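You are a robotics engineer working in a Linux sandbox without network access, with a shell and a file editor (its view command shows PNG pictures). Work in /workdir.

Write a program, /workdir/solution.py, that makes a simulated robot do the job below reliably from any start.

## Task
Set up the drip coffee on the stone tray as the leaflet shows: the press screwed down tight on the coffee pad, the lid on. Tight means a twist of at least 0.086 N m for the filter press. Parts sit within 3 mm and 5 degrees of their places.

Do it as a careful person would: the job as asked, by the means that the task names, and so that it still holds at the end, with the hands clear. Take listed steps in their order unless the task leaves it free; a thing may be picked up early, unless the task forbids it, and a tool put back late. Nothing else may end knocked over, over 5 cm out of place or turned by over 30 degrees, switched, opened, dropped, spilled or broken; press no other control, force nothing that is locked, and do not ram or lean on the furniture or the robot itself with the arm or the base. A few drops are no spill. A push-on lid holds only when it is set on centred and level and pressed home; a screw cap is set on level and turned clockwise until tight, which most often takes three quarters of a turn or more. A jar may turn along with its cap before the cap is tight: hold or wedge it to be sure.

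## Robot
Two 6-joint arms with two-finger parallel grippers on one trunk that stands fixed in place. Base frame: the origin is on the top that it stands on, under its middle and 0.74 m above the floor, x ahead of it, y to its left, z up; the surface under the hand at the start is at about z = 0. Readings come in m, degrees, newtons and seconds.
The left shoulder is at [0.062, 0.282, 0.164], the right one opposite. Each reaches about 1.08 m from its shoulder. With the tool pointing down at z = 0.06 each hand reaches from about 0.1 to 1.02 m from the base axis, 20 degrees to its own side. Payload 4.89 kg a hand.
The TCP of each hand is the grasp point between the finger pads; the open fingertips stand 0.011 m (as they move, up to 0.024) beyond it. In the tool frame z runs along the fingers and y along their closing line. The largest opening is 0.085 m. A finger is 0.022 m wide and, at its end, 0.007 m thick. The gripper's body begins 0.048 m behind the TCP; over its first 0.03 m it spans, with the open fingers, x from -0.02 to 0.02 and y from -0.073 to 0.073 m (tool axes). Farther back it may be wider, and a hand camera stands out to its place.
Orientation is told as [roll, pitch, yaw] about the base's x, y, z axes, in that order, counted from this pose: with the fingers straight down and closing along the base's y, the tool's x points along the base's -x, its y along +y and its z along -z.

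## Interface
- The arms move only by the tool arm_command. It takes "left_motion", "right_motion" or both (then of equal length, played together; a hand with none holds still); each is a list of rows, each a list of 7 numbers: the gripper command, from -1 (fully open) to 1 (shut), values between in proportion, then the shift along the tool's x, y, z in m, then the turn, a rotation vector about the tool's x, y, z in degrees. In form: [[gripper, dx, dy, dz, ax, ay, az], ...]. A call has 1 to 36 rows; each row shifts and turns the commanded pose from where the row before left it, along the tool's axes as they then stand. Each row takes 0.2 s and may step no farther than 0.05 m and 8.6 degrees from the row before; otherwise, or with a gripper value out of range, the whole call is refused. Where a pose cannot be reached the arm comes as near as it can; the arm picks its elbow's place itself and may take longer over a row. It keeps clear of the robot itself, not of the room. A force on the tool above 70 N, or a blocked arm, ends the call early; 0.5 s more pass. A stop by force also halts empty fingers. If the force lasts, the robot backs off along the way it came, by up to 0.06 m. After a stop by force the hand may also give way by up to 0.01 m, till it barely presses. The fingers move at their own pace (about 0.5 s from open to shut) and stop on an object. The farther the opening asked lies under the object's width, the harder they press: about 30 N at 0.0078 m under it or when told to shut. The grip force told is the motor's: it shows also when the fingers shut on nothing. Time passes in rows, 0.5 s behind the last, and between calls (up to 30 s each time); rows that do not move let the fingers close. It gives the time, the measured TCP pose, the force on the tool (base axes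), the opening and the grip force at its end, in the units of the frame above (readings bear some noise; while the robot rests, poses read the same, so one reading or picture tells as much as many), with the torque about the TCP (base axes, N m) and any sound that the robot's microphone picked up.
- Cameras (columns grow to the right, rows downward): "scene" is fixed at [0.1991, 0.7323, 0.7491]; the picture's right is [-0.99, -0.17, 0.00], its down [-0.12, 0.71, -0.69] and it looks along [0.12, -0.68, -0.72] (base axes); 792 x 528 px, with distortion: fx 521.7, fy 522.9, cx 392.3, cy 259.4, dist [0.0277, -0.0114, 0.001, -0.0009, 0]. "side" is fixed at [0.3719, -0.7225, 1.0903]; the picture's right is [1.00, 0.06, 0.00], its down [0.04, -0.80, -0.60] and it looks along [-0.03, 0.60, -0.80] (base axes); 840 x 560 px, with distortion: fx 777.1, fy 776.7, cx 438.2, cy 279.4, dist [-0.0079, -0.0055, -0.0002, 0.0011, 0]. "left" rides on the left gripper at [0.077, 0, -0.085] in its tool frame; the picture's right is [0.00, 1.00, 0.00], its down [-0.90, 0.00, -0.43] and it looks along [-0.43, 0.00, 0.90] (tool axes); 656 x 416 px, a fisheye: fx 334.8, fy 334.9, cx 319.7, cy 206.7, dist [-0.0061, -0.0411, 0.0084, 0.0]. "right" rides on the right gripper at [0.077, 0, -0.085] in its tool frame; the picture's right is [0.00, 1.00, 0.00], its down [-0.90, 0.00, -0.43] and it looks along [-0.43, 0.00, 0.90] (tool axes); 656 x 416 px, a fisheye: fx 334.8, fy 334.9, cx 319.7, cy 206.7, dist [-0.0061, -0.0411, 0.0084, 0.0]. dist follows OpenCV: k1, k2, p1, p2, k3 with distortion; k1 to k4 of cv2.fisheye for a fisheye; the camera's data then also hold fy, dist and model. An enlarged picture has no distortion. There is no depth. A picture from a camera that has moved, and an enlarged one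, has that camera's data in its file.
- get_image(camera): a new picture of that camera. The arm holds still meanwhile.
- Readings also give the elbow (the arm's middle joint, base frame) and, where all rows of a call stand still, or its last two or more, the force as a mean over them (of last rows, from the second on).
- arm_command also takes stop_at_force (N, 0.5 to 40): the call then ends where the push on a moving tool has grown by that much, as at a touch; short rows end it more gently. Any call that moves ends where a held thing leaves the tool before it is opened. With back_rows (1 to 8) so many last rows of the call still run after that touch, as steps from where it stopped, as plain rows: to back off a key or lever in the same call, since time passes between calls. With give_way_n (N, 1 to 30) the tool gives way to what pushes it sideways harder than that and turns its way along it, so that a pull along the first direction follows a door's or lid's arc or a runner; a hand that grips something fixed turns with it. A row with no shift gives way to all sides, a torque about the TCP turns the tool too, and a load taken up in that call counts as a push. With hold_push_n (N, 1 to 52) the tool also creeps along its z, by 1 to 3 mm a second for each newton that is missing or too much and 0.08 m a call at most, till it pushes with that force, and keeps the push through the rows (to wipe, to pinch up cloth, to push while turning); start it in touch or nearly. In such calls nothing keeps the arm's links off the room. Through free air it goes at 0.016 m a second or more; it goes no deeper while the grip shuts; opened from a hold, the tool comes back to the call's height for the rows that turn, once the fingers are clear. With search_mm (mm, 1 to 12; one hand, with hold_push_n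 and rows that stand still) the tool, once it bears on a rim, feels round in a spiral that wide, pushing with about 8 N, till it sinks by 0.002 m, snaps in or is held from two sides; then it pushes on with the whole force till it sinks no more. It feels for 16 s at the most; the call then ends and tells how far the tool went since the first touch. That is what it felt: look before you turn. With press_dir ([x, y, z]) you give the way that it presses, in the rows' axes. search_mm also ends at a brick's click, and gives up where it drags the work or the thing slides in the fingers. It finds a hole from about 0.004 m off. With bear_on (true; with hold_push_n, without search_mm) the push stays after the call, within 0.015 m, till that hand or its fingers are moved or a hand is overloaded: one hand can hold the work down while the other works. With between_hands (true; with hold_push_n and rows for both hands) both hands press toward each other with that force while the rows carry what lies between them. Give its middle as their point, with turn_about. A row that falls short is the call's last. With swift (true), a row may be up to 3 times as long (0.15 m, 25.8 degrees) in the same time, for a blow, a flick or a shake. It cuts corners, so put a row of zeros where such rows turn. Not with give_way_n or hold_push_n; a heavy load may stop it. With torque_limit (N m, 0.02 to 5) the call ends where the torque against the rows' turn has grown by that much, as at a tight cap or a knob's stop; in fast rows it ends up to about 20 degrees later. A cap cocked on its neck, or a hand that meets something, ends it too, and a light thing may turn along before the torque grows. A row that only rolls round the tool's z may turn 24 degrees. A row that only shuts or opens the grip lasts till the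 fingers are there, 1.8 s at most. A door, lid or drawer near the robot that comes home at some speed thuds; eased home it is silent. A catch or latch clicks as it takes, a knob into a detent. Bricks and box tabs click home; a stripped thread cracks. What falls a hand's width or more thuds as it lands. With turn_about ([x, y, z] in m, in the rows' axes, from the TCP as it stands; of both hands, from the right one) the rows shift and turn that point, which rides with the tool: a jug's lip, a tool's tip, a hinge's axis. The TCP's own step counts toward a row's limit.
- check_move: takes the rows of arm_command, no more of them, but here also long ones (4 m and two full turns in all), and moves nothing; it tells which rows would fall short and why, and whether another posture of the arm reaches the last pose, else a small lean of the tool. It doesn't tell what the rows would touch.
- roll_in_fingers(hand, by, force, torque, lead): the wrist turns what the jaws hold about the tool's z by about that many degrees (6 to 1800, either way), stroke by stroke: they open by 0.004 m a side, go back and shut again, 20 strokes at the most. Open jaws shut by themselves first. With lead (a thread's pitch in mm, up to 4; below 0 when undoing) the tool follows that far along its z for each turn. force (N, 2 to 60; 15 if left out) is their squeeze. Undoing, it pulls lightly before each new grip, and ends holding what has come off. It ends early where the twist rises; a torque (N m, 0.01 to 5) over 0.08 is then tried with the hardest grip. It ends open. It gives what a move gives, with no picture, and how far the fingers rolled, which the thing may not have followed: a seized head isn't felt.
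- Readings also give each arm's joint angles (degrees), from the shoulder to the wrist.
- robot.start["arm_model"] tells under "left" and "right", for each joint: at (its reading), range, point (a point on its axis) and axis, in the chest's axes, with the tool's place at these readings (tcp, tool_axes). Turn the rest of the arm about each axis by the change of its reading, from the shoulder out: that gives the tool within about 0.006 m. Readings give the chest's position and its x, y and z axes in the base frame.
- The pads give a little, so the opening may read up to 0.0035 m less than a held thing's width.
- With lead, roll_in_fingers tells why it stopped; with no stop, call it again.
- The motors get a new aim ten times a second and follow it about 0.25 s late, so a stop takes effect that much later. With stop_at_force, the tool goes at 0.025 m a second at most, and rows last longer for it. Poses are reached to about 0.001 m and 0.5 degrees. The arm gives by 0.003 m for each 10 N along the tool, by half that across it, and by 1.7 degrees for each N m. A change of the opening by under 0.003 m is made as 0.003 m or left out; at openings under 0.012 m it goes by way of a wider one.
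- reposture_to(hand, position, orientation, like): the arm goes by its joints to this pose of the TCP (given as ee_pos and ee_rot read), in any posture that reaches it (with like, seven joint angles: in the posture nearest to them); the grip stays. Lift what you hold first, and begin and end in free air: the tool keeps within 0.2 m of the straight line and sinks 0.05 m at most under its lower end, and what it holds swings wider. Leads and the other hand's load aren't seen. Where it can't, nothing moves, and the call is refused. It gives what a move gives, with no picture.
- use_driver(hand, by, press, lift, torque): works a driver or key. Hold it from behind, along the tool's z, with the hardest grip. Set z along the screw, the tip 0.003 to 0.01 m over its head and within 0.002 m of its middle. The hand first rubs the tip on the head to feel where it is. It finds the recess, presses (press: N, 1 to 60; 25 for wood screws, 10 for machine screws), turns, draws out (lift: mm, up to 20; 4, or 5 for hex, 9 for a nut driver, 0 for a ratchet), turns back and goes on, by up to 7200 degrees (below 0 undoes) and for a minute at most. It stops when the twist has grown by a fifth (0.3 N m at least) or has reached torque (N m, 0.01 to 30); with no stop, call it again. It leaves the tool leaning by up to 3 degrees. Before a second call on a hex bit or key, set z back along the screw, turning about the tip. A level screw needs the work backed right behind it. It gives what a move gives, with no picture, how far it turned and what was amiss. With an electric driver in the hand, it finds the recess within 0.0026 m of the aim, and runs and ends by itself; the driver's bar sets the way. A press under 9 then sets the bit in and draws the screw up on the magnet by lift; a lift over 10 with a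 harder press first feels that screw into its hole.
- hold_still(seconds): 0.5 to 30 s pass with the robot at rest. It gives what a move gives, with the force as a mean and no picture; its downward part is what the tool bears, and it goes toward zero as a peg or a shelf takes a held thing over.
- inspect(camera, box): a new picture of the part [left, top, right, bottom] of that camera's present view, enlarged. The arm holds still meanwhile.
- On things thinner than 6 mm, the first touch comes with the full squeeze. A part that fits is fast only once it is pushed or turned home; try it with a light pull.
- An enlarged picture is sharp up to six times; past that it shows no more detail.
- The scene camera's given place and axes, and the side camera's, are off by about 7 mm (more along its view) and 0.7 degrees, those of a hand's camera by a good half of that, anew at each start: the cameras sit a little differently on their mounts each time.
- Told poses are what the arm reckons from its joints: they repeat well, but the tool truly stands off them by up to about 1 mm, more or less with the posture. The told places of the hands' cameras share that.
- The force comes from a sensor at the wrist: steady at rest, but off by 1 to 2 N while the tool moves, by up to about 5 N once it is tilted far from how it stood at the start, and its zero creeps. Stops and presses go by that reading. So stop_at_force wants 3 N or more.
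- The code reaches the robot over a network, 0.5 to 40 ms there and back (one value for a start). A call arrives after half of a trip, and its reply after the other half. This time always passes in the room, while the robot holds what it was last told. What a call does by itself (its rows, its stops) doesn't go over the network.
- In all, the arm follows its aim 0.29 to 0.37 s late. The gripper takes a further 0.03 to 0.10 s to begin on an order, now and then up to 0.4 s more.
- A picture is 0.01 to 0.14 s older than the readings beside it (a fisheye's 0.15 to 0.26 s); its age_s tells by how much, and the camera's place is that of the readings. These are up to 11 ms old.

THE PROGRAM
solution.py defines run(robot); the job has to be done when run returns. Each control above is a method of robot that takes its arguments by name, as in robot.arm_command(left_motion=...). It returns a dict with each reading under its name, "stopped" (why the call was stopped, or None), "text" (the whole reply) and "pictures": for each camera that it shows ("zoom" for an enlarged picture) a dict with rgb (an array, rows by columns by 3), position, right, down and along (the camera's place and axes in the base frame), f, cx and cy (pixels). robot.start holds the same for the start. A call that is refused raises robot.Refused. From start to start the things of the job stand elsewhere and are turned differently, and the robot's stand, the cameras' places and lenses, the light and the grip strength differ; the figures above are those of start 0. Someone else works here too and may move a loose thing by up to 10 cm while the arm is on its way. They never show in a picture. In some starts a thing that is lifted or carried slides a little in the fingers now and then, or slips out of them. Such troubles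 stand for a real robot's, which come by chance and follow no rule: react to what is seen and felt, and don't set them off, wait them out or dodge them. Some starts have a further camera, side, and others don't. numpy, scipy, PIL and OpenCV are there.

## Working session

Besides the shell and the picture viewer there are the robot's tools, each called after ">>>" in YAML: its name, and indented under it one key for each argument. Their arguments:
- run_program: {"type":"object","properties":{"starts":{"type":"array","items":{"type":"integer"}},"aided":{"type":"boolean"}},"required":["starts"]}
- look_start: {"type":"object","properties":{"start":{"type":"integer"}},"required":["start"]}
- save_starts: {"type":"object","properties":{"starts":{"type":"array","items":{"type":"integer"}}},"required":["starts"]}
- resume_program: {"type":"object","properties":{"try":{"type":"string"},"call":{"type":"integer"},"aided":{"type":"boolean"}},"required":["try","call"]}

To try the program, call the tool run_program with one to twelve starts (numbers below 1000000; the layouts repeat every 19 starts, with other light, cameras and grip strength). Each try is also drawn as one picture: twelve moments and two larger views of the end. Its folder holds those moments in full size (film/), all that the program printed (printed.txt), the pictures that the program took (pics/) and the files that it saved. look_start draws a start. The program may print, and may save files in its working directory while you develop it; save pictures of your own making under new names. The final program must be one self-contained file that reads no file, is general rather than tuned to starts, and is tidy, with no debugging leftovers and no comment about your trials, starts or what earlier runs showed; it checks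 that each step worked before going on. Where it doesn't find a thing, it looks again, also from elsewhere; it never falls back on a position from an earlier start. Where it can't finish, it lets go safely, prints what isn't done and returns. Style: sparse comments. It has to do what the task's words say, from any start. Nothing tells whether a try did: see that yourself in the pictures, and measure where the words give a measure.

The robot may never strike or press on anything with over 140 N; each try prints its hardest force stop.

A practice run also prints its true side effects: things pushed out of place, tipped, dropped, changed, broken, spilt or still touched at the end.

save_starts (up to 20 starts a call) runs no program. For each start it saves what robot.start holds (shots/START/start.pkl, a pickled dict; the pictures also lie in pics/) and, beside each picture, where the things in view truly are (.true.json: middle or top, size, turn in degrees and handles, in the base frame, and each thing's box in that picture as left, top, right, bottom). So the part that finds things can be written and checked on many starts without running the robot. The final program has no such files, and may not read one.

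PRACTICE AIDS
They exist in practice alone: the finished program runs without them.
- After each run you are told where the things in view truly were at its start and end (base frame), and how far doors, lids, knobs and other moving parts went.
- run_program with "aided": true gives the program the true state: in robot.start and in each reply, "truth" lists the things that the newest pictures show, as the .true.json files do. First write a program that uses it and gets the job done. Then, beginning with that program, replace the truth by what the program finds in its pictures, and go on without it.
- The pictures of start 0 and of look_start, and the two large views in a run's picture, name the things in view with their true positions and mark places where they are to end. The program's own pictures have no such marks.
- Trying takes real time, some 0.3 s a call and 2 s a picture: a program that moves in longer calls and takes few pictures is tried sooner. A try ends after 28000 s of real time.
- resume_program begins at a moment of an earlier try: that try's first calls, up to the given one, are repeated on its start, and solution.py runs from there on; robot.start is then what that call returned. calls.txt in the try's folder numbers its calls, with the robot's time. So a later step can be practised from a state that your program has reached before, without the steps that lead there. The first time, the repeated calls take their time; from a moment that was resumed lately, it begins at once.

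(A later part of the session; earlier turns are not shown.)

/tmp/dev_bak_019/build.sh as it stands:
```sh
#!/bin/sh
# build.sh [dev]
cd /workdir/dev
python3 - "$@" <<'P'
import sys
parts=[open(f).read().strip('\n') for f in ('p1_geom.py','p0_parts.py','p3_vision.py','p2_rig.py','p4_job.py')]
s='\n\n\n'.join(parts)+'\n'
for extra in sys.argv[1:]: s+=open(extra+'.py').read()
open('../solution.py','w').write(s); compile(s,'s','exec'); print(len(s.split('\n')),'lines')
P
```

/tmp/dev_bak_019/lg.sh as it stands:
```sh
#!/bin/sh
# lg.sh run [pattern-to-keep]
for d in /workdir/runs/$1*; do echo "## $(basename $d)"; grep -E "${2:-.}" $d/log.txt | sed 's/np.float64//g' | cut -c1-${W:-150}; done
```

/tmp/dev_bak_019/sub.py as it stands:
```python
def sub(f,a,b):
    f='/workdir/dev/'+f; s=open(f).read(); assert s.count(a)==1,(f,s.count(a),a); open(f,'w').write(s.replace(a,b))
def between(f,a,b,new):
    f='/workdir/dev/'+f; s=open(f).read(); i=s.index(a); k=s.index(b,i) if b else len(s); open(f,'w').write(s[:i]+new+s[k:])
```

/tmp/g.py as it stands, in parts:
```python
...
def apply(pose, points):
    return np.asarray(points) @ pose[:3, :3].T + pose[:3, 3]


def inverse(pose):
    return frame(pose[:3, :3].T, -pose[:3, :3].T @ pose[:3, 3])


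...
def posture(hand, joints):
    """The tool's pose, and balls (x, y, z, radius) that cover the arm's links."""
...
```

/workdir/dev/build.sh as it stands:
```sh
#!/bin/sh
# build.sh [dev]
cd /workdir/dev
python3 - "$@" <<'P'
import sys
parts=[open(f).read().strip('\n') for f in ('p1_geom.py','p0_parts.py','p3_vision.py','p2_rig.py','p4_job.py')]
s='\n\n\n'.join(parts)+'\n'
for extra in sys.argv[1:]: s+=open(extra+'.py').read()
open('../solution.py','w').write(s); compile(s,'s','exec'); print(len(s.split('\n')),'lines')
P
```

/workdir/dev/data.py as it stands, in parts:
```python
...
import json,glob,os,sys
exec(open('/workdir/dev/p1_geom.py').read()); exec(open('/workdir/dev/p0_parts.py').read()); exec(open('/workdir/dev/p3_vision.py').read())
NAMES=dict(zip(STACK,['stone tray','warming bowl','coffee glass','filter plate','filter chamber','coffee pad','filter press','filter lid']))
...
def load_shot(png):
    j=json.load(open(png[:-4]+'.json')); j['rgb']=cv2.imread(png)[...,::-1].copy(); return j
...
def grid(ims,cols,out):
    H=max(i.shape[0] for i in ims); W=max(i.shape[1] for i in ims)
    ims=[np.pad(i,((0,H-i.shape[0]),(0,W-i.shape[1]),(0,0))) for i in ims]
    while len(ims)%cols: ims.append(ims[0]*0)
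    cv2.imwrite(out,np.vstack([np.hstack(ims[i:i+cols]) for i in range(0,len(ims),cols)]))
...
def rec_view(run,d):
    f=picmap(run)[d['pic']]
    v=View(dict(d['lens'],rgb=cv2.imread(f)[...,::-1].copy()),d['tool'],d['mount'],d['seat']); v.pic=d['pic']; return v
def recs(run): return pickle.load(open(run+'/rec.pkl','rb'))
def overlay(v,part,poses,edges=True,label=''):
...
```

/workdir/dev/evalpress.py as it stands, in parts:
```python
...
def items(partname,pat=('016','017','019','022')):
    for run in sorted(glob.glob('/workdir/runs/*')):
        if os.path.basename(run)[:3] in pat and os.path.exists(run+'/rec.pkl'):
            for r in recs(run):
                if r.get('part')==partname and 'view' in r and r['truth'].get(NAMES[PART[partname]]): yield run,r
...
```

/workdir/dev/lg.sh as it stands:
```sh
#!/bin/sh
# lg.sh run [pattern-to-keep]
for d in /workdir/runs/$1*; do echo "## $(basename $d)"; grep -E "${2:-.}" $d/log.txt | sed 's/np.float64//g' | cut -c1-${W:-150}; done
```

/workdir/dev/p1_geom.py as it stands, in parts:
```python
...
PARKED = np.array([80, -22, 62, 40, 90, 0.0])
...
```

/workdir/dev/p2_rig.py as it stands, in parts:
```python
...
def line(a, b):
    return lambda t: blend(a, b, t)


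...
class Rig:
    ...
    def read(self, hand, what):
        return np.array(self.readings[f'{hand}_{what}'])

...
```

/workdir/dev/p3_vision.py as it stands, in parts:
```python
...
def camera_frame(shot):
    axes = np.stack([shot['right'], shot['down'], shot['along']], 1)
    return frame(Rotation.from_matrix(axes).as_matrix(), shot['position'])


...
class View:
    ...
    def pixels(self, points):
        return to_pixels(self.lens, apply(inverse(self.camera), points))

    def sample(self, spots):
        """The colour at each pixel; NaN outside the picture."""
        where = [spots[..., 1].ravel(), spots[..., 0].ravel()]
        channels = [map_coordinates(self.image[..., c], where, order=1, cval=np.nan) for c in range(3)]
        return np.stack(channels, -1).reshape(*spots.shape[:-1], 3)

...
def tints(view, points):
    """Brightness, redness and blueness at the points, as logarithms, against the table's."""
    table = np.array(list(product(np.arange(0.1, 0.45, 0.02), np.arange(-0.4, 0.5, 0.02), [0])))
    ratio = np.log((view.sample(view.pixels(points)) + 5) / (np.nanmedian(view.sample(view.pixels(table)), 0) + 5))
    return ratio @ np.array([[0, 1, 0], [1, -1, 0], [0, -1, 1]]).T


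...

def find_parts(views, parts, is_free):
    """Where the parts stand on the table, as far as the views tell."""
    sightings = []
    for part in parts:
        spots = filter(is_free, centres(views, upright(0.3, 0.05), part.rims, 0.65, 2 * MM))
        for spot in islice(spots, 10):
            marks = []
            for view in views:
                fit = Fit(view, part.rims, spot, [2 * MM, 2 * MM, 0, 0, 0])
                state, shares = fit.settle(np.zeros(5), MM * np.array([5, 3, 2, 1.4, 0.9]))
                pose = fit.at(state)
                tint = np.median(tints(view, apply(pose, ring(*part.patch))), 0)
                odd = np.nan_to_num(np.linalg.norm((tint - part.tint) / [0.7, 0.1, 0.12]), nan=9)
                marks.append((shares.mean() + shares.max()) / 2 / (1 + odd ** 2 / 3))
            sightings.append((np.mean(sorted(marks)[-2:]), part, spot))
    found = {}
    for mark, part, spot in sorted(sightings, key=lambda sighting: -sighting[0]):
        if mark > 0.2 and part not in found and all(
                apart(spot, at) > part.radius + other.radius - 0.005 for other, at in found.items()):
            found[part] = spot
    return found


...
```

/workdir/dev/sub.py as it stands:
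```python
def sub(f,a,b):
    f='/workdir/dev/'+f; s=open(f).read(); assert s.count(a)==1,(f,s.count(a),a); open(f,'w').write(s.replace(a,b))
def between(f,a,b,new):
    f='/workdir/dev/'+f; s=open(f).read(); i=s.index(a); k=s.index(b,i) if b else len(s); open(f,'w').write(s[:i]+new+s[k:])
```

```bash
cd /workdir; W=170 dev/lg.sh 029_start241 '.' | sed -n '/DROP press/,$p' | grep -v likely | head -30; W=200 dev/lg.sh 029_start244 '.' | grep -B6 -A4 blocked | grep -v likely | head -30
```

```text
[520  804.7] DROP press from [0.2977 0.1528 0.1931] true(135 116 -19 y9 t117)
[520  804.7] bring TROUBLE 
[520  804.7] set_down TROUBLE 
[523  807.9] recover  
[523  807.9] ==== add press
[539  825.7] examine press lead (297.7 152.8 0.0 y0.0 t0.0) -> None true(135 116 -19 y9 t117)
[551  852.4] spot 3 views; leaflet (551.0 103.5 0.0 y0.0 t0.0)
[551  852.4]      press None true(135 116 -19 y9 t117)
[569  878.5] examine press lead (139.4 94.5 24.4 y-80.5 t119.4) -> (137.4 98.3 22.1 y-80.1 t59.4) true(135 116 -19 y9 t117)
[569  878.5] search  cpu24.7
[569  878.5] hoists press 20 left z=[-0.0985  0.5651 -0.8192] x=[-0.1407  0.807   0.5736] 
[577  902.8]    MOVED arm_command filter press [135, 116, 13] -> [133, 116, 13] t 117 y 8.0
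[577  902.8] grip l 0.0386 -> 0.0516 F29.9 f[ 2.1 -0.7  0.6] 
[581  917.9]    STOP row 22 (left hand): touch [(32, 0.0553, [-0.2, -0.2, 0.6], 0.0512)]
[582  918.9]    MOVED arm_command filter press [196, -42, 23] -> [204, -38, 13] t 117 y 113.0
[583  921.3] put_aside  
[583  921.3] stand_up  
[600  945.4] examine press lead (200.6 -40.4 0.0 y0.0 t0.0) -> (221.1 -33.0 22.2 y23.0 t63.5) true(204 -38 -19 y113 t117)
[600  945.4] search  cpu6.5
[600  945.4] hoists press 20 left z=[-0.528  -0.224  -0.8192] x=[-0.7541 -0.3198  0.5736] 
[606  963.4]    MOVED arm_command filter press [204, -38, 13] -> [204, -40, 13] t 117 y 113.0
[606  963.4] grip l 0.0386 -> 0.0512 F30.1 f[ 2.1 -0.8 -0.1] 
[610  977.0]    STOP row 22 (left hand): touch [(32, 0.0554, [-0.3, -0.1, 1.2], 0.0512)]
[611  978.0]    MOVED arm_command filter press [197, -41, 23] -> [194, -42, 23] t 178 y 124.0
[612  980.4] put_aside  
[612  980.4] stand_up  
[613  980.4]    MOVED check_move filter press [195, -41, 23] -> [194, -42, 23] t 180 y 124.0
[629 1004.5] examine press lead (200.3 -39.9 0.0 y0.0 t0.0) -> (195.3 -42.3 40.6 y-18.3 t3.9) true(194 -41 0 y124 t180)
[629 1004.5] search  cpu5.9
[629 1004.5] grasps press 4 left (198.9 -43.6 98.1 y-18.3 t3.9) 
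[491  781.0] bring no way right (97.3 405.6 211.5 y-59.5 t16.0) 
[491  781.0] bring no way right (79.0 334.5 211.5 y30.5 t16.0) 
[495  791.6] bring no way right (168.4 387.3 211.5 y-149.5 t16.0) 
[503  800.1] bring no way right (73.4 373.9 211.5 y-14.5 t16.0) 
[505  805.1] bring no way left (121.8 412.8 211.5 y-87.8 t16.0) 
[505  805.1] bring no way left (71.8 359.0 211.5 y2.2 t16.0) 
[507  808.9]    STOP row 16 (left hand): the arm was blocked [(27, 0.4306, [0.3, 0.0, -0.1], 0.012)]
[507  808.9] bring TROUBLE the left arm stopped: stopped in row 16 (left hand): the arm was blocked; the commanded pose is now the measured one
[507  808.9] search TROUBLE the left arm stopped: stopped in row 16 (left hand): the arm was blocked; the commanded pose is now the measured one
[510  812.0] recover  
[510  812.0] ==== add plate
```

```bash
cd /workdir; W=170 dev/lg.sh 029_start243 '.' | sed -n '/DROP chamber/,/DROP pad/p' | grep -v -E 'likely|grasps|no way' | head -100
```

```text
[314  459.7] DROP chamber from [0.3649 0.0061 0.1043] true(365 6 105 y-173 t0)
[314  459.7] set_down TROUBLE 
[317  466.1]    MOVED arm_command coffee glass [365, 6, 68] -> [365, 4, 68] t 0 y 52.0
[317  466.1]    MOVED arm_command filter plate [365, 6, 112] -> [366, 3, 112] t 0 y -79.0
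[317  466.1]    STOP row 17 (right hand): the held thing left the tool [(17, 0.241, [0.6, 0.9, -1.6], 0.0503)]
[317  466.1] recover TROUBLE the part slipped out of the right hand
[321  470.2] recover  
[321  470.2] ==== add chamber
[325  473.6] check_tray (365.0 6.3 -0.2 y7.5 t0.0)true(365 6 0 y-173 t0) 
[329  476.7] look look_down r chamber (365.4 1.4 104.9 y7.7 t0.3) [0.73] true(366 2 105 y-172 t0)
[329  476.7] fault chamber 1.55 target (364.5 6.1 104.6 y7.5 t0.0) 
[345  497.8] examine chamber lead (365.5 1.6 104.9 y7.7 t0.0) -> (365.4 1.8 105.5 y3.3 t0.0) true(366 2 105 y-172 t0)
[345  497.8] search  cpu16.1
[350  517.1] look approach r chamber (365.7 1.7 104.9 y27.4 t0.1) [0.74] true(366 2 105 y-172 t0)
[354  524.0] look approach r chamber (365.4 1.4 105.0 y7.7 t0.2) [0.73] true(366 2 105 y-172 t0)
[359  530.2] look take_hold r chamber (365.3 1.8 103.7 y7.6 t0.1) [0.74] true(366 2 105 y-172 t0)
[361  532.4] grip r 0.0500 -> 0.0593 F20.6 f[0.3 1.2 0.7] 
[365  536.6] look check_load r chamber (365.1 1.3 141.2 y7.7 t0.3) [0.71] true(366 2 142 y-173 t0)
[369  540.1] look set_down r plate (365.2 2.0 102.5 y9.5 t0.2) [0.75] true(365 3 103 y-79 t0)
[369  540.1] fault plate 1.25 target (364.7 5.7 102.8 y7.5 t0.0) 
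[369  540.1] set_down TROUBLE the plate is not where it was
[375  555.7]    STOP row 32 (right hand): touch [(32, 0.0717, [0.1, 1.1, -1.0], 0.0597)]
[377  559.1] put_aside  
[377  559.1] recover  
[377  559.1] ==== add plate
[381  562.6] look look_down r plate (365.1 2.4 102.7 y7.5 t0.1) [0.81] true(365 3 103 y-79 t0)
[381  562.6] fault plate 1.09 target (364.7 5.7 102.8 y7.5 t0.0) 
[397  582.8] examine plate lead (365.1 2.4 102.7 y7.5 t0.0) -> (364.9 2.2 103.4 y-24.0 t0.0) true(365 3 103 y-79 t0)
[397  582.8] search  cpu9.6
[402  598.1] look approach r plate (364.7 2.3 102.7 y-24.0 t0.2) [0.79] true(365 3 103 y-79 t0)
[407  603.5] look take_hold r plate (365.2 2.2 102.7 y-24.0 t0.2) [0.66] true(365 3 103 y-79 t0)
[409  605.6] grip r 0.0000 -> 0.0040 F21.9 f[ 0.3  1.  -0.8] 
[413  609.9] look check_load r plate (364.3 1.3 157.5 y-24.0 t0.6) [0.69] true(365 2 158 y-80 t0)
[417  614.0] look set_down r glass (364.5 3.1 24.6 y9.5 t0.2) [0.73] true(365 3 25 y51 t0)
[417  614.0] fault glass 1.09 target (364.6 6.1 25.1 y7.5 t0.0) 
[417  614.0] set_down TROUBLE the glass is not where it was
[425  633.5] put_aside  
[425  633.5] recover  
[425  633.5] ==== add glass
[430  637.9] look look_down r glass (364.3 3.4 25.0 y7.5 t0.3) [0.72] true(365 3 25 y51 t0)
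[430  637.9] fault glass 1.05 target (364.6 6.1 25.1 y7.5 t0.0) 
[446  661.2] examine glass lead (364.4 3.0 25.0 y7.5 t0.0) -> (364.4 2.8 25.7 y-23.5 t0.0) true(365 3 25 y51 t0)
[446  661.2] search  cpu18.9
[451  685.5] look approach r glass (364.7 3.3 25.1 y-23.5 t0.2) [0.69] true(365 3 25 y51 t0)
[456  691.3] look take_hold r glass (364.5 3.1 24.8 y-23.5 t0.2) [0.61] true(365 3 25 y51 t0)
[458  693.5] grip r 0.0530 -> 0.0623 F20.6 f[ 0.2  1.1 -0.7] 
[460  696.4]    STOP row 5 (right hand): the held thing left the tool [(7, 0.1648, [0.0, 1.0, -1.1], 0.0536)]
[460  696.4] pick_up TROUBLE the part slipped out of the right hand
[464  703.5] recover  
[464  703.5] ==== add glass
[468  706.0] look look_down r glass (367.1 5.6 25.1 y7.5 t0.2) [0.7] true(367 5 25 y51 t0)
[468  706.0] fault glass 0.89 target (364.6 6.1 25.1 y7.5 t0.0) 
[468  706.0] ==== add plate
[484  728.2] examine plate lead (399.9 201.2 0.0 y0.0 t0.0) -> (399.4 201.0 0.9 y-2.9 t0.0) true(400 201 0 y-56 t0)
[484  728.2] search  cpu4.8
[489  737.0] look approach r plate (399.2 201.2 0.2 y-2.9 t0.2) [0.84] true(400 201 0 y-56 t0)
[494  744.1] look take_hold r plate (399.7 200.9 -0.2 y-2.9 t0.3) [0.68] true(400 201 0 y-56 t0)
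[496  746.3] grip r 0.0000 -> 0.0036 F21.3 f[ 0.1  1.2 -1.1] 
[500  751.5] look check_load r plate (400.1 199.9 104.9 y-2.9 t0.6) [0.72] true(401 200 105 y-57 t0)
[505  757.2] look set_down r glass (367.1 5.9 24.9 y7.5 t0.3) [0.72] true(367 5 25 y51 t0)
[505  757.2] fault glass 0.93 target (364.6 6.1 25.1 y7.5 t0.0) 
[505  757.2] set_down TROUBLE the glass is not where it was
[513  777.0] put_aside  
[513  777.0] recover  
[513  777.0] ==== add glass
[518  781.5] look look_down r glass (366.6 5.4 25.0 y7.5 t0.3) [0.73] true(367 5 25 y51 t0)
[518  781.5] fault glass 0.85 target (364.6 6.1 25.1 y7.5 t0.0) 
[518  781.5] ==== add plate
[535  806.3] examine plate lead (400.8 199.1 0.0 y0.0 t0.0) -> (400.4 199.7 0.5 y-35.4 t0.0) true(401 200 0 y-55 t0)
[535  806.3] search  cpu5.1
[539  814.3] look approach r plate (400.4 199.6 -0.0 y-35.4 t0.3) [0.84] true(401 200 0 y-55 t0)
[543  821.0] look take_hold r plate (401.0 199.2 -0.0 y-35.4 t0.1) [0.65] true(401 200 0 y-55 t0)
[545  823.1] grip r 0.0000 -> 0.0032 F21.4 f[ 0.4  0.9 -1. ] 
[549  828.4] look check_load r plate (400.8 198.9 103.9 y-35.4 t0.3) [0.63] true(401 199 104 y-54 t0)
[553  833.6] look set_down r glass (366.7 5.4 24.9 y7.5 t0.3) [0.72] true(367 5 25 y51 t0)
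[553  833.6] fault glass 0.86 target (364.6 6.1 25.1 y7.5 t0.0) 
[556  837.2] look check_load r plate (366.8 5.6 122.2 y-52.5 t0.2) [0.66] true(367 6 122 y-71 t0)
[564  847.6] look look_down r plate (366.0 5.4 103.0 y7.5 t0.3) [0.76] true(366 6 103 y-71 t0)
[564  847.6] fault plate 0.14 target (366.4 5.4 102.9 y7.5 t0.0) 
[564  847.6] ==== add chamber
[568  853.7] check_tray (365.0 6.3 -0.2 y7.5 t0.0)true(365 6 0 y-173 t0) 
[584  874.4] examine chamber lead (200.5 -158.7 0.0 y0.0 t0.0) -> (200.7 -158.8 0.6 y14.5 t0.0) true(201 -159 0 y180 t0)
[584  874.4] search  cpu8.4
[589  890.0] look approach r chamber (200.6 -159.0 -0.2 y-0.1 t0.2) [0.75] true(201 -159 0 y180 t0)
[594  896.9] look take_hold r chamber (200.7 -158.8 -0.1 y-0.1 t0.1) [0.76] true(201 -159 0 y180 t0)
[595  898.3] grip r 0.0500 -> 0.0593 F21.8 f[ 1.   0.  -0.8] 
[599  903.5] look check_load r chamber (200.8 -158.7 105.2 y-0.1 t0.1) [0.7] true(201 -159 106 y180 t0)
[603  909.1] look set_down r plate (366.0 5.4 102.4 y7.5 t0.4) [0.74] true(366 6 103 y-71 t0)
[603  909.1] fault plate 0.18 target (366.4 5.4 102.9 y7.5 t0.0) 
[606  912.7] look check_load r chamber (365.1 5.8 133.6 y7.3 t0.2) [0.72] true(366 6 134 y-173 t0)
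[608  918.1]    STOP row 15 (right hand): touch [(15, 0.1586, [1.5, 1.0, -0.1], 0.0593)]
[614  923.4] look look_down r chamber (366.0 6.3 104.6 y7.3 t0.3) [0.69] true(366 7 105 y-173 t0)
[614  923.4] fault chamber 0.29 target (365.5 5.9 104.4 y7.5 t0.0) 
[614  923.4] ==== add pad
[620  929.4] look approach r pad (266.9 132.6 0.3 y-0.0 t0.2) [0.8] true(267 133 0 y-1 t0)
[625  936.4] look take_hold r pad (266.6 132.5 -0.3 y-0.0 t0.2) [0.8] true(267 133 0 y-1 t0)
[627  938.5] grip r 0.0470 -> 0.0496 F17.4 f[ 0.9  0.4 -0.6] 
[631  943.7] look check_load r pad (267.0 132.4 103.6 y-0.0 t0.1) [0.76] true(268 133 104 y-1 t0)
[634  948.5]    STOP row 8 (right hand): the held thing left the tool [(10, 0.2505, [0.8, 1.3, -0.7], 0.0467)]
[634  948.5]    SOUND ['heard: thud']
```

```bash
cd /workdir; ls runs/029_start244 | head -20; sed -n '503,509p' runs/029_start244/calls.txt | cut -c1-300; W=200 dev/lg.sh 029_start244 '.' | grep -E '^\[(4[6-9]|50)' | grep -v 'no way' | cut -c1-170 | tail -12; cat dev/mkresume.py; cat dev/resume.py | cut -c1-200 | head -30
```

```text
calls.txt
film
film.png
log.txt
pics
printed.txt
rec.pkl
solution.py
states.pkl
503 800.2 s inspect
504 800.3 s check_move
505 805.1 s arm_command
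506 805.2 s check_move
507 808.9 s arm_command
508 810.4 s hold_still
509 811.2 s arm_command
[474  737.2]    likely 4 standing 0.53 (383.4 -31.5 18.1 y79.9 t13.0) 0.47 (382.8 -35.2 0.7 y80.8 t11.9)
[474  737.2]    likely 4 standing 0.51 (383.4 -31.5 18.1 y80.3 t13.5) 0.51 (383.4 -31.5 18.1 y80.2 t13.4)
[474  737.2] examine plate lead (382.1 -36.9 1.0 y67.9 t13.1) -> None true(383 -31 -3 y-163 t168)
[474  737.2]    likely 8 standing 0.55 (382.0 -36.9 1.0 y67.1 t13.1) 0.54 (382.0 -36.9 1.0 y67.0 t13.1)
[491  781.0]    likely 4 standing 0.49 (383.4 -31.6 18.0 y79.3 t13.4) 0.48 (382.9 -35.2 0.7 y80.1 t11.9)
[491  781.0]    likely 4 standing 0.50 (383.4 -31.6 18.0 y80.1 t13.5) 0.50 (383.4 -31.6 18.0 y80.1 t13.5)
[491  781.0] examine plate lead (382.0 -36.9 1.0 y67.1 t13.1) -> None true(383 -31 -3 y-163 t168)
[507  808.9]    STOP row 16 (left hand): the arm was blocked [(27, 0.4306, [0.3, 0.0, -0.1], 0.012)]
[507  808.9] bring TROUBLE the left arm stopped: stopped in row 16 (left hand): the arm was blocked; the commanded pose is now the measured one
[507  808.9] search TROUBLE the left arm stopped: stopped in row 16 (left hand): the arm was blocked; the commanded pose is now the measured one
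# mkresume.py run call : writes dev/resume.py with the job's state at that call
import sys,glob,pickle,base64
st=pickle.load(open(glob.glob(f'/workdir/runs/{sys.argv[1]}*')[0]+'/states.pkl','rb'))
if len(sys.argv)<3: print({n:(len(s['stacked']),s['tight']) for n,s in st.items()}); sys.exit()
open('/workdir/dev/resume.py','w').write('''
import base64 as _b64
_ST=_pk.loads(_b64.b64decode(%r))
def _rinit(s,robot):
    s.robot=robot; s.readings=robot.start
    s.offset,s.mount,s.seat,s.jaws,s.lens=(_ST[k] for k in('offset','mount','seat','jaws','lens')); s.aim={h:s.pose(h) for h in SIDE}
Rig.__init__=_rinit
def _bear(s):
    P={p.name:p for p in STACK}; s.places.update({P[n]:m for n,m in _ST['places'].items()}); s.stacked=[P[n] for n in _ST['stacked']]
    s.hand,s.room.leaflet,s.tight=_ST['hand'],_ST['leaflet'],_ST['tight']; s.rig.rest()
Job.get_bearings=_bear
'''%base64.b64encode(pickle.dumps(st[int(sys.argv[2])])))

import base64 as _b64
_ST=_pk.loads(_b64.b64decode(b'gASVZg4AAAAAAAB9lCiMBm9mZnNldJR9lCiMBGxlZnSUjBZudW1weS5fY29yZS5tdWx0aWFycmF5lIwMX3JlY29uc3RydWN0lJOUjAVudW1weZSMB25kYXJyYXmUk5RLAIWUQwFilIeUUpQoSwFLBEsEhpRoB4wFZHR5cGWUk
def _rinit(s,robot):
    s.robot=robot; s.readings=robot.start
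    s.offset,s.mount,s.seat,s.jaws,s.lens=(_ST[k] for k in('offset','mount','seat','jaws','lens')); s.aim={h:s.pose(h) for h in SIDE}
Rig.__init__=_rinit
def _bear(s):
    P={p.name:p for p in STACK}; s.places.update({P[n]:m for n,m in _ST['places'].items()}); s.stacked=[P[n] for n in _ST['stacked']]
    s.hand,s.room.leaflet,s.tight=_ST['hand'],_ST['leaflet'],_ST['tight']; s.rig.rest()
Job.get_bearings=_bear
```

```bash
cd /workdir; cat > solution.py <<'E'
def run(robot):
    s=robot.start
    print(s['text'][:1500])
    robot.get_image(camera='scene')
E
```

```text
(no output)
```

>>> resume_program:
  try: "029_start244"
  call: 507
  aided: true

```text
start 244: the program ran to its end; ended at 809 s after 1 calls; force stops 0; side effects: none; picture: runs/030_start244/film.png
truly, at the start (base frame, m): stone tray middle [0.355, -0.123, 0.01], turned -11.0 degrees; warming bowl middle [0.138, 0.233, 0.025], turned 10.0 degrees; coffee glass middle [0.114, -0.119, 0.043], turned -60.0 degrees; filter plate middle [0.164, 0.038, 0.009], turned 104.0 degrees; filter chamber middle [0.208, -0.325, 0.029], turned 73.0 degrees; coffee pad middle [0.422, -0.268, 0.007], turned 116.0 degrees; filter lid middle [0.419, -0.398, 0.019], turned 176.0 degrees; filter press middle [0.298, -0.382, 0.023], turned 66.0 degrees; leaflet middle [0.619, -0.17, 0.133], turned -92.0 degrees
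truly, at the end (base frame, m): stone tray middle [0.355, -0.123, 0.01], turned -11.0 degrees; warming bowl middle [0.356, -0.123, 0.039], turned -11.0 degrees; coffee glass middle [0.356, -0.124, 0.068], turned -57.0 degrees; filter plate middle [0.383, -0.031, 0.017], turned -163.0 degrees; filter chamber middle [0.208, -0.325, 0.029], turned 73.0 degrees; coffee pad middle [0.422, -0.268, 0.007], turned 116.0 degrees; filter lid middle [0.419, -0.398, 0.019], turned 176.0 degrees; filter press middle [0.298, -0.382, 0.023], turned 66.0 degrees
time_s: 808.9
left_ee_pos: [0.0784, 0.2325, 0.4308]
left_ee_rot: [7.2, -4.4, 8.7]
left_wrist_force: [0.3, 0.0, -0.1]
left_torque: [-0.03, 0.07, 0.01]
left_gripper_width: 0.012
left_grip_force: 0.1
left_joint angles: [51.3, -39.5, 0.0, 101.3, 57.7, 97.4, 60.5]
left_elbow: [-0.1151, 0.6261, 0.4918]
right_ee_pos: [-0.0369, -0.2071, 0.6165]
right_ee_rot: [0.1, -0.1, 80.3]
right_wrist_force: [0.2, 0.4, -0.3]
right_torque: [-0.04, 0.04, -0.01]
right_gripper_width: 0.0851
right_grip_force: 0.0
right_joint angles: [79.5, -22.2, 0.0, 62.1, 40.0, 89.9, -0.8]
right_elbow: [0.0241, -0.5771, 0.5579]
left joints allow a turn about the tool's z of: [230.0, -110.0]
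the left upper arm leant on something, up to 17 N
chest position: [0.0002, -0.0001, 0.1641]
chest axes: [[1.0, 0.0, 0.0], [0.0, 1.0, 0.0], [0.0, 0.0, 1.0]]
stops so far: 1
stopped in row 16 (left hand): the arm was blocked; the commanded pose is now the measured one
```

```bash
cd /workdir; dev/build.sh; ls runs/030_start244/pics runs/030_start244/film; python3 - <<'E'
import cv2,glob,numpy as np
f=sorted(glob.glob('runs/030_start244/pics/*.png')); g=sorted(glob.glob('runs/030_start244/film/*'))
ims=[cv2.resize(cv2.imread(p),(792,528)) for p in [x for x in f if 'scene' in x][-1:]+[x for x in f if 'side' in x][-1:]+[x for x in g if x.endswith('png')][-2:]]
while len(ims)<4: ims.append(ims[0]*0)
cv2.imwrite('v/a.png',np.vstack([np.hstack(ims[:2]),np.hstack(ims[2:4])]))
E
```

```text
1656 lines
runs/030_start244/film:
00_0s.png
01_42s.png
02_69s.png
03_102s.png
04_148s.png
05_209s.png
06_259s.png
07_370s.png
08_518s.png
09_684s.png
10_764s.png
11_809s.png

runs/030_start244/pics:
561_scene.json
561_scene.png
```

View /workdir/v/a.png

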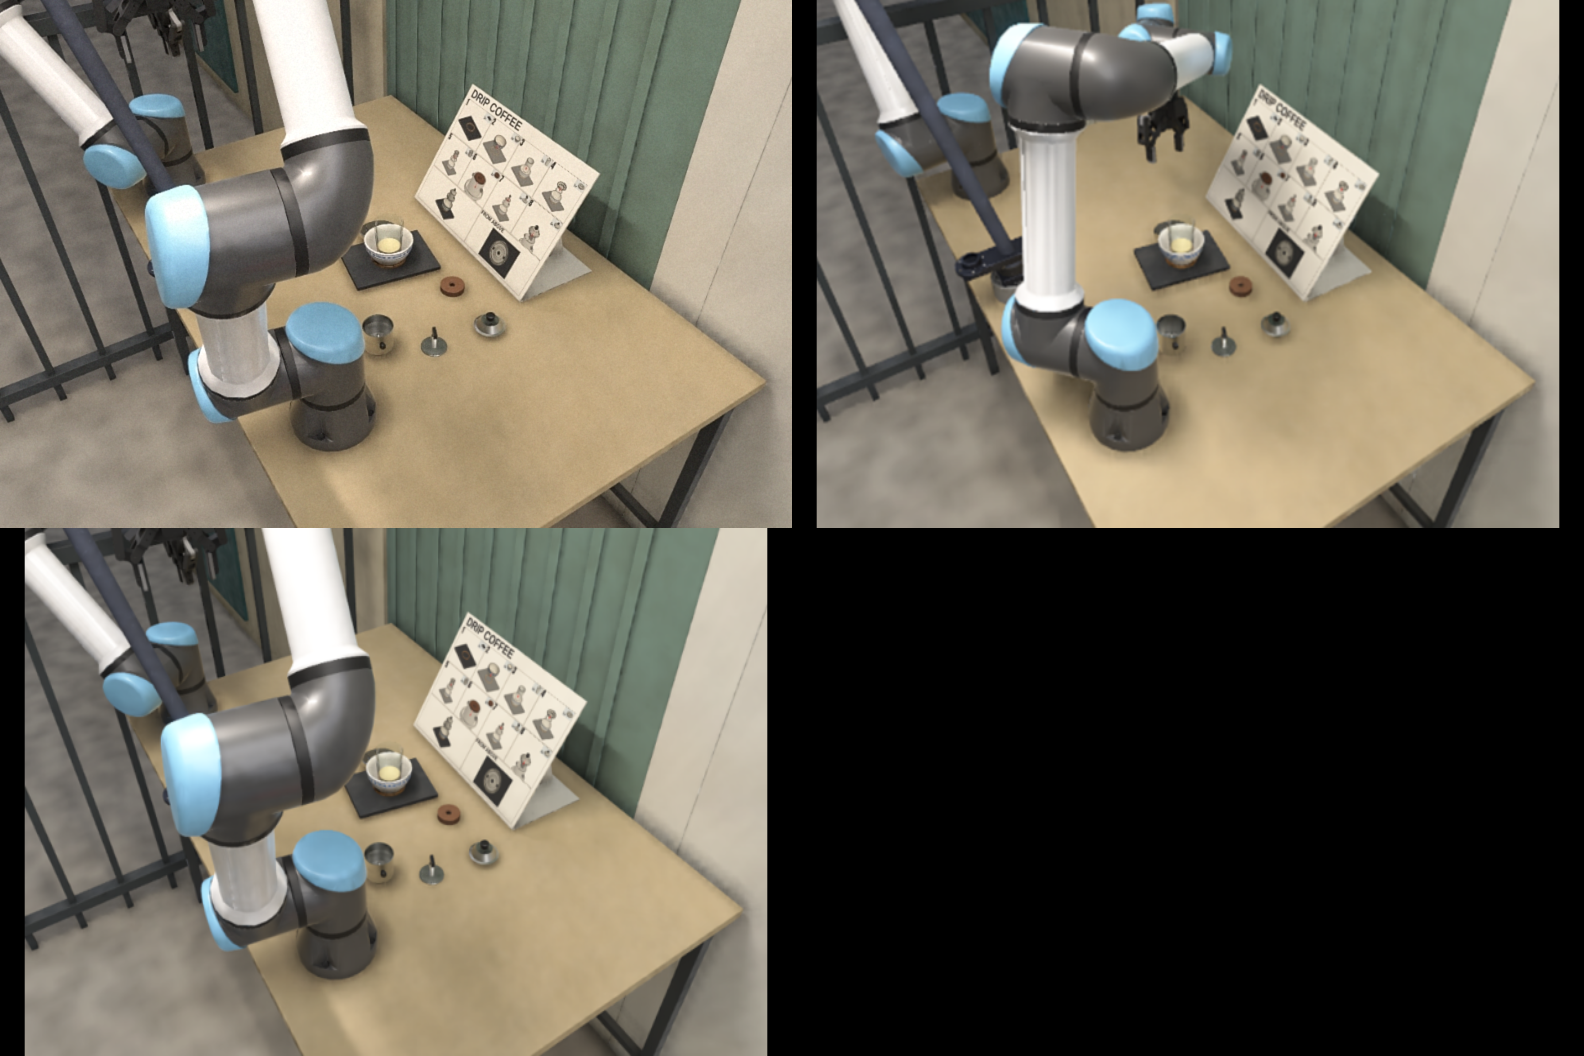

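```bash
cd /workdir; python3 - <<'E'
exec(open('/workdir/dev/data.py').read())
j=load_shot('runs/030_start244/pics/561_scene.png'); print({k:v for k,v in j.items() if k!='rgb'})
C=camera_frame(j)
def ray(u,v):
    d=cv2.undistortPoints(np.array([[[u,v]]],float),np.array([[j['f'],0,j['cx']],[0,j.get('fy',j['f']),j['cy']],[0,0,1]]),np.array(j['dist']))[0,0]
    return C[:3,:3]@np.r_[d,1]
P=[]
for u,v in ((10,418),(65,398),(113,378)):
    r=ray(u,v); p=C[:3,3]+r*(-0.74-C[2,3])/r[2]; P.append(p); print('foot',p)
y=np.mean(P,0)[1]
for u,v in ((0,35),(60,22),(190,2)):
    r=ray(u,v); print('rail',C[:3,3]+r*(y-C[1,3])/r[1])
for u,v in ((388,96),(200,150)):
    r=ray(u,v); print('table',C[:3,3]+r*(0-C[2,3])/r[2])
pose,b=posture('left',[51.3,-39.5,101.3,57.7,97.4,60.5]); print(b[:9])
print(posture('left',PARKED)[1][5:9])
cv2.imwrite('v/a.png',cv2.resize(j['rgb'][:264,:396,::-1],None,fx=3,fy=3,interpolation=cv2.INTER_CUBIC))
E
```

```text
{'position': [-0.2495, -1.131, 1.0168], 'right': [0.8583, -0.5131, 0.0], 'down': [-0.3349, -0.5601, -0.7577], 'along': [0.3888, 0.6504, -0.6526], 'f': 706.8, 'cx': 392.3, 'cy': 259.4, 'fy': 708.4, 'dist': [0.0277, -0.0114, 0.001, -0.0009, 0], 'model': 'radial', 'age_s': 0.047}
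foot [-0.5601  0.5846 -0.74  ]
foot [-0.4044  0.5773 -0.74  ]
foot [-0.2585  0.5811 -0.74  ]
rail [-0.2148  0.581   0.3764]
rail [-0.0901  0.581   0.3797]
rail [0.2058 0.581  0.3681]
table [0.7308 0.5339 0.    ]
table [0.1444 0.5311 0.    ]
[[-0.0477  0.3337  0.164   0.072 ]
 [-0.0759  0.3689  0.2187  0.06  ]
 [-0.104   0.404   0.2733  0.06  ]
 [-0.1322  0.4392  0.328   0.06  ]
 [-0.1604  0.4744  0.3826  0.06  ]
 [-0.1886  0.5095  0.4373  0.06  ]
 [-0.2167  0.5447  0.4919  0.072 ]
 [-0.109   0.631   0.4919  0.066 ]
 [-0.073   0.586   0.5228  0.0633]]
[[-0.0989  0.5267  0.4924  0.06  ]
 [-0.1035  0.5528  0.5581  0.072 ]
 [ 0.0324  0.5768  0.5581  0.066 ]
 [ 0.0396  0.5354  0.6081  0.0633]]
```

View /workdir/v/a.png

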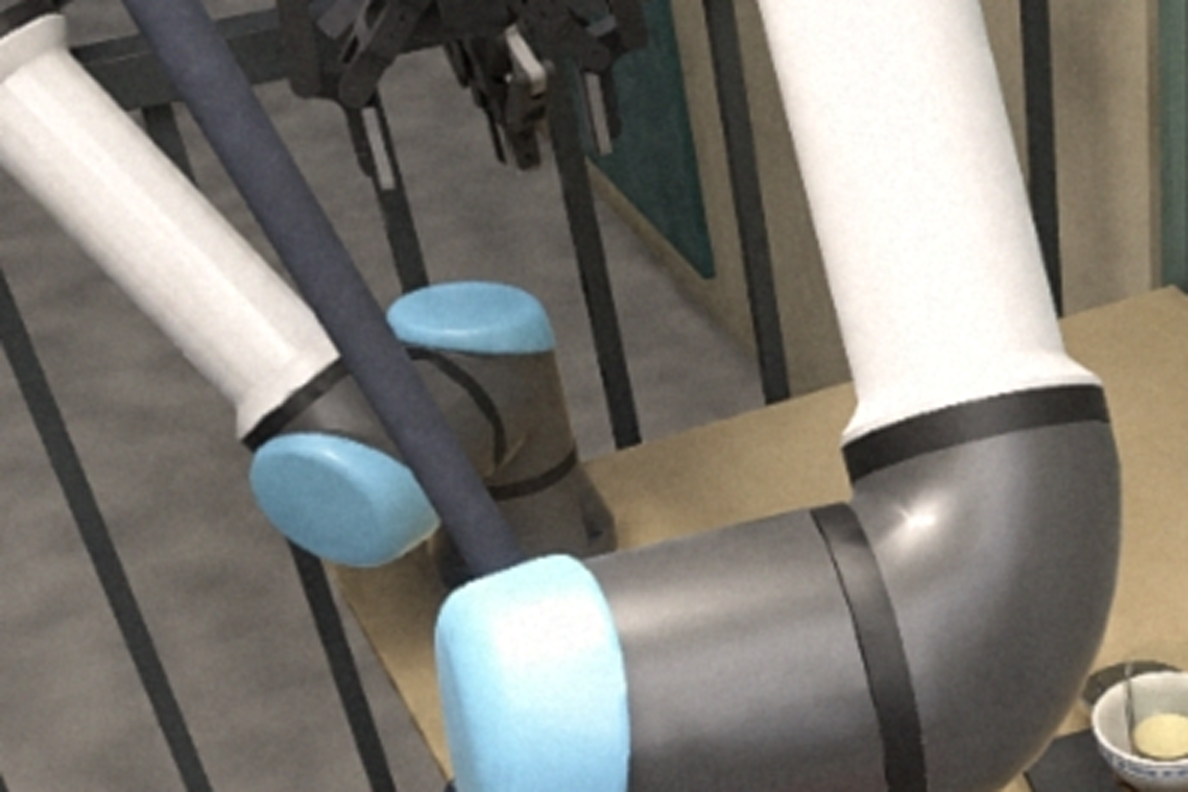

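```bash
cd /workdir; cat > dev/t_room.py <<'E'
exec(open('/workdir/dev/data.py').read())
seen={}
for run in sorted(glob.glob('/workdir/runs/02[3-9]*')):
    n=int(run.split('start')[1])%19
    if n in seen or not os.path.exists(run+'/rec.pkl'): continue
    seen[n]=run
print(sorted(seen))
xs=np.arange(1.0,-0.3,-0.005); ys=np.arange(1.3,-1.3,-0.005)
pts=np.stack([*np.meshgrid(xs,ys,indexing='ij'),np.zeros((len(xs),len(ys)))],-1)
ims=[]
for n in sorted(seen):
    run=seen[n]; r=[q for q in recs(run) if q['kind']=='survey'][0]
    S=[]
    for d in r['views']:
        v=rec_view(run,d); loc=apply(inverse(v.camera),pts); s=v.sample(v.pixels(pts)); s[loc[...,2]<0.3*np.linalg.norm(loc,axis=-1)]=np.nan; S.append(s)
    im=np.nan_to_num(np.nanmedian(S,0)).astype(np.uint8)[...,::-1].copy()
    for y in (0.5,0.7,0.9,-0.5,-0.7,-0.9): cv2.line(im,(int((1.3-y)/0.005),0),(int((1.3-y)/0.005),25),(0,0,255))
    cv2.putText(im,f"{n} leaf y{r['leaflet'][1,3]:.2f} x{r['leaflet'][0,3]:.2f}",(150,250),0,0.55,(255,0,255),2); ims.append(im)
grid(ims,3,'v/a.png')
E
python3 -W ignore dev/t_room.py
```

```text
[0, 1, 2, 3, 4, 5, 6, 7, 8, 9, 10, 11, 12, 13, 14, 15, 16, 17, 18]
```

View /workdir/v/a.png

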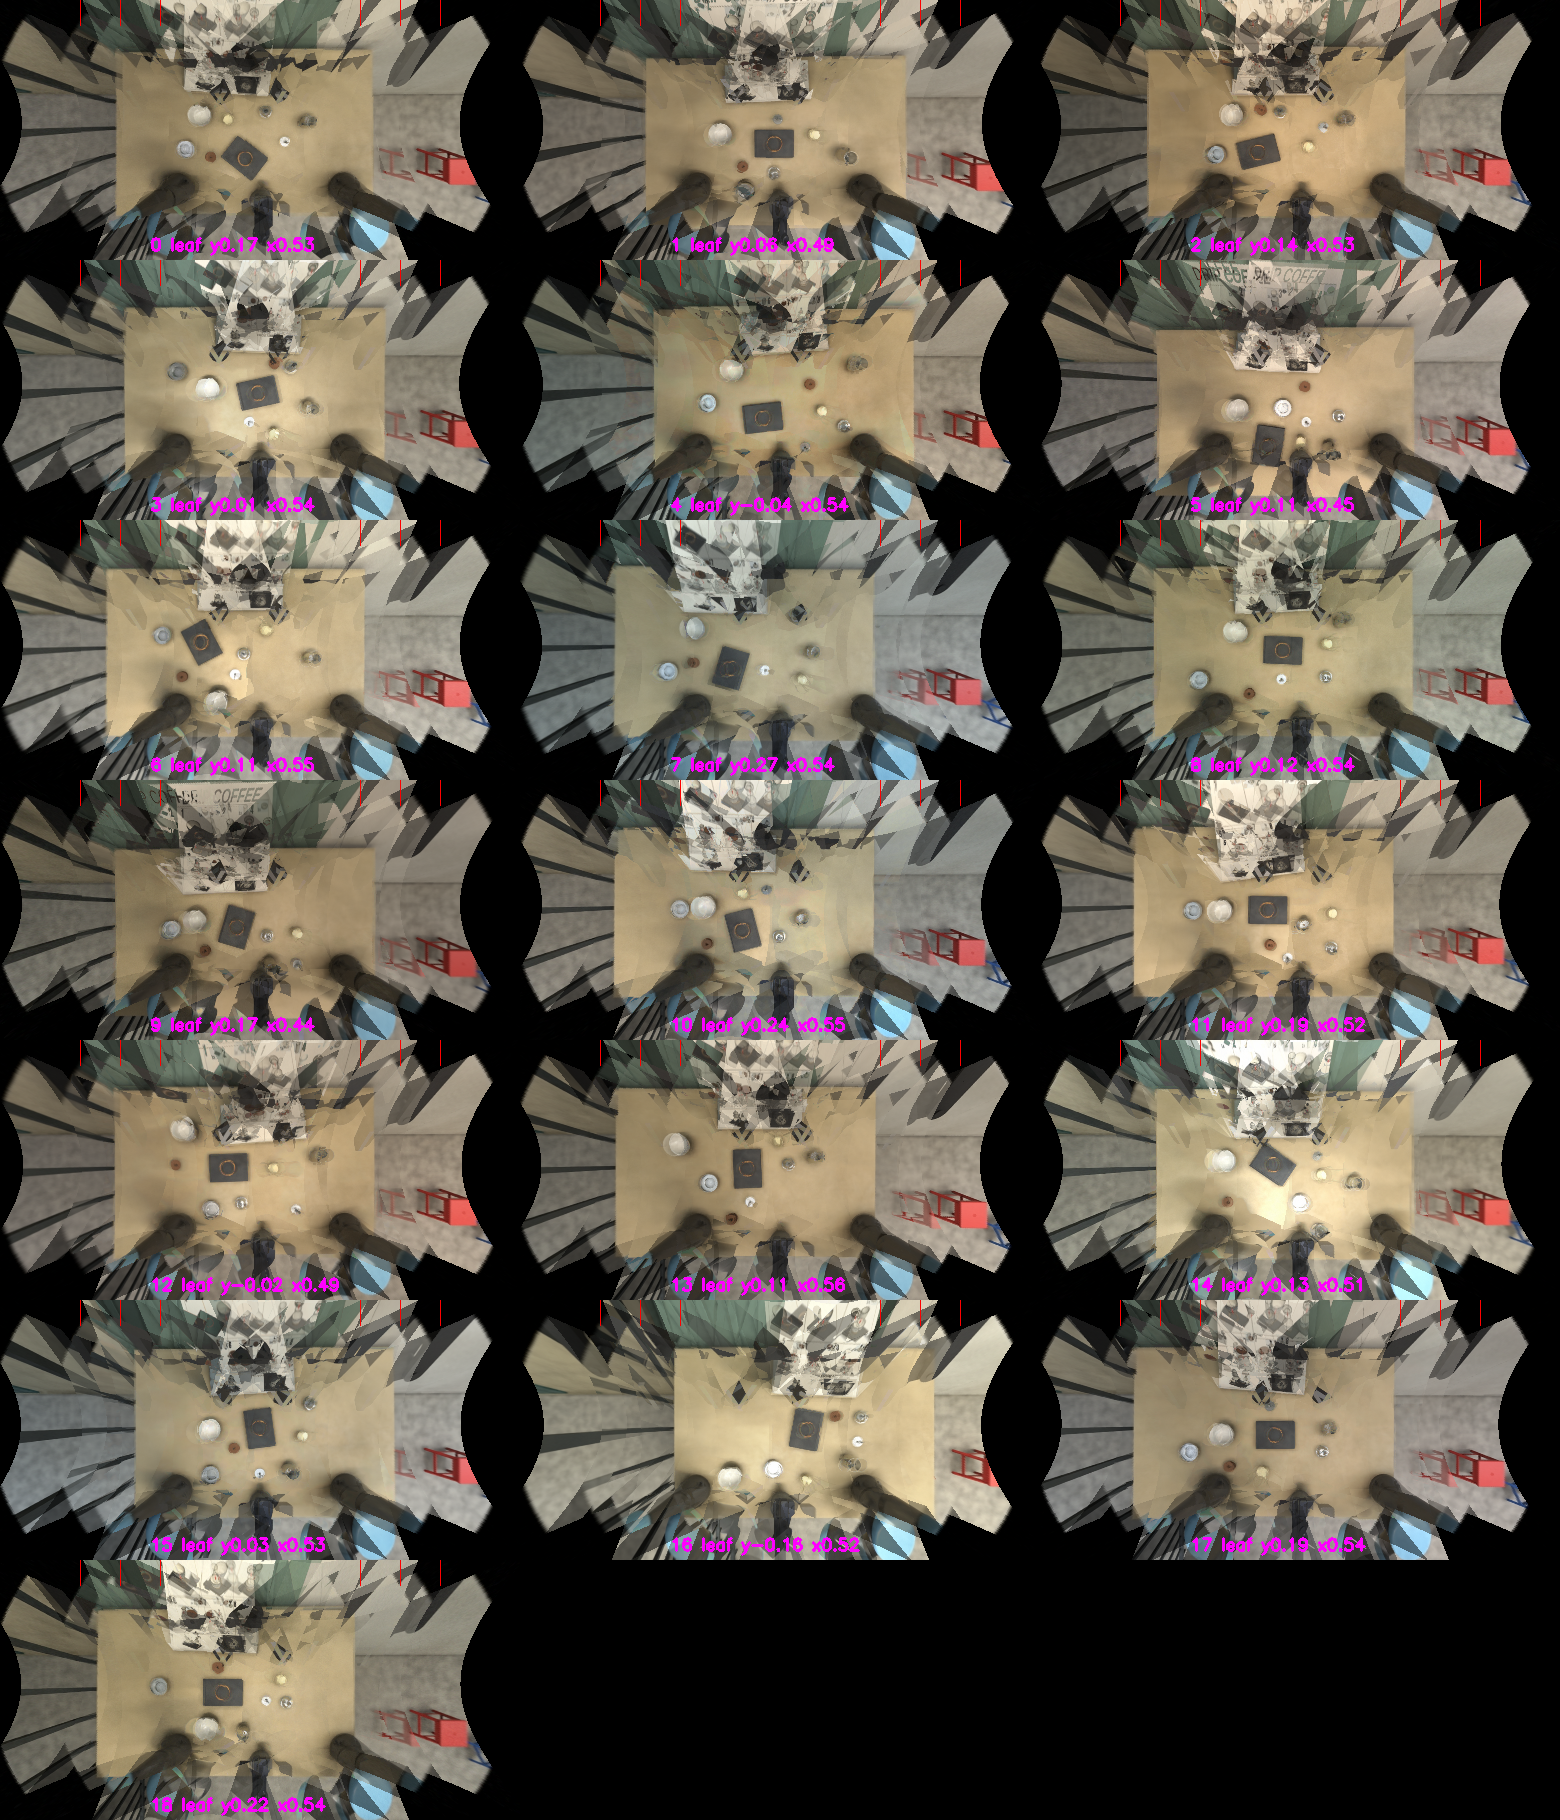

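```bash
cd /workdir; cat > /tmp/e.py <<'E'
exec(open('/workdir/dev/sub.py').read())
sub('p3_vision.py','''def find_parts(views''','''def find_table_edge(views):
    """How far the table reaches to the left, or None."""
    xs, ys = np.arange(0.2, 0.5, 0.02), np.arange(0.48, 1.1, 0.005)
    seen = np.array([tints(view, np.stack(np.meshgrid(xs, ys, [0]), -1)) for view in views])
    foreign = np.clip(np.linalg.norm(seen / [0.7, 0.1, 0.12], axis=-1), 0, 1)
    score = np.nan_to_num(foreign[:, 4:] - foreign[:, :-4]).mean((2, 3)).sum(0)
    return ys[np.argmax(score) + 2] if score.max() > 0.6 else None


def find_parts(views''')
E
python3 /tmp/e.py; cat > dev/t_edge.py <<'E'
exec(open('/workdir/dev/data.py').read().replace("exec(open('/workdir/dev/p3_vision.py').read())","exec(open('/workdir/dev/p3_vision.py').read().replace('return ys[np.argmax(score) + 2] if score.max() > 0.6 else None','k=np.argmax(score); return ys[k+2],score.max(),score[np.abs(np.arange(len(score))-k)>5].max()'))"))
edge_points=lambda im,b:(np.ones((2,2)),np.ones((2,2)))
out={}
for run in sorted(glob.glob('/workdir/runs/02[3-9]*')):
    n=int(run.split('start')[1])%19
    if not os.path.exists(run+'/rec.pkl'): continue
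    r=[q for q in recs(run) if q['kind']=='survey'][0]
    out.setdefault(n,[]).append('%.3f(%.1f/%.1f)'%find_table_edge([rec_view(run,d) for d in r['views']]))
for n in sorted(out): print(n,*out[n])
E
python3 dev/t_edge.py
```

```text
Traceback (most recent call last):
  File "/workdir/dev/t_edge.py", line 7, in <module>
    r=[q for q in recs(run) if q['kind']=='survey'][0]
      ~~~~~~~~~~~~~~~~~~~~~~~~~~~~~~~~~~~~~~~~~~~~~^^^
IndexError: list index out of range
```

```bash
cd /workdir; sed -i 's/02\[3-9\]\*/02[35-9]*/' dev/t_edge.py; python3 dev/t_edge.py
```

```text
0 0.720(1.4/0.7) 0.735(1.8/0.1)
1 0.675(2.6/0.1) 0.670(2.3/0.1)
2 0.760(1.8/0.0) 0.770(1.3/0.1)
3 0.675(2.2/0.1) 0.675(2.3/0.1)
4 0.635(1.7/0.6) 0.615(2.6/0.1)
5 0.710(1.4/0.1) 0.715(1.5/0.1)
6 0.765(1.5/0.0) 0.760(1.9/0.0)
7 0.825(1.4/0.3) 0.825(1.4/0.2) 0.825(1.4/0.2) 0.825(1.4/0.2)
8 0.735(1.4/0.4) 0.720(1.7/0.1) 0.720(1.7/0.1)
9 0.725(1.9/0.1) 0.725(1.9/0.1) 0.725(1.9/0.1)
10 0.835(1.4/0.1) 0.820(1.2/0.1) 0.825(1.3/0.1)
11 0.835(1.5/0.4) 0.820(1.5/0.4)
12 0.735(1.3/0.7) 0.730(1.7/0.1)
13 0.820(1.5/0.0) 0.815(1.5/0.0)
14 0.725(1.1/0.3) 0.725(1.3/0.1) 0.725(1.8/0.1)
15 0.625(2.5/0.2) 0.620(2.9/0.2)
16 0.535(3.1/0.1) 0.530(2.8/0.2) 0.525(3.0/0.1)
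17 0.830(1.6/0.5) 0.830(1.5/0.4)
18 0.815(1.4/0.1) 0.840(1.3/0.2)
```

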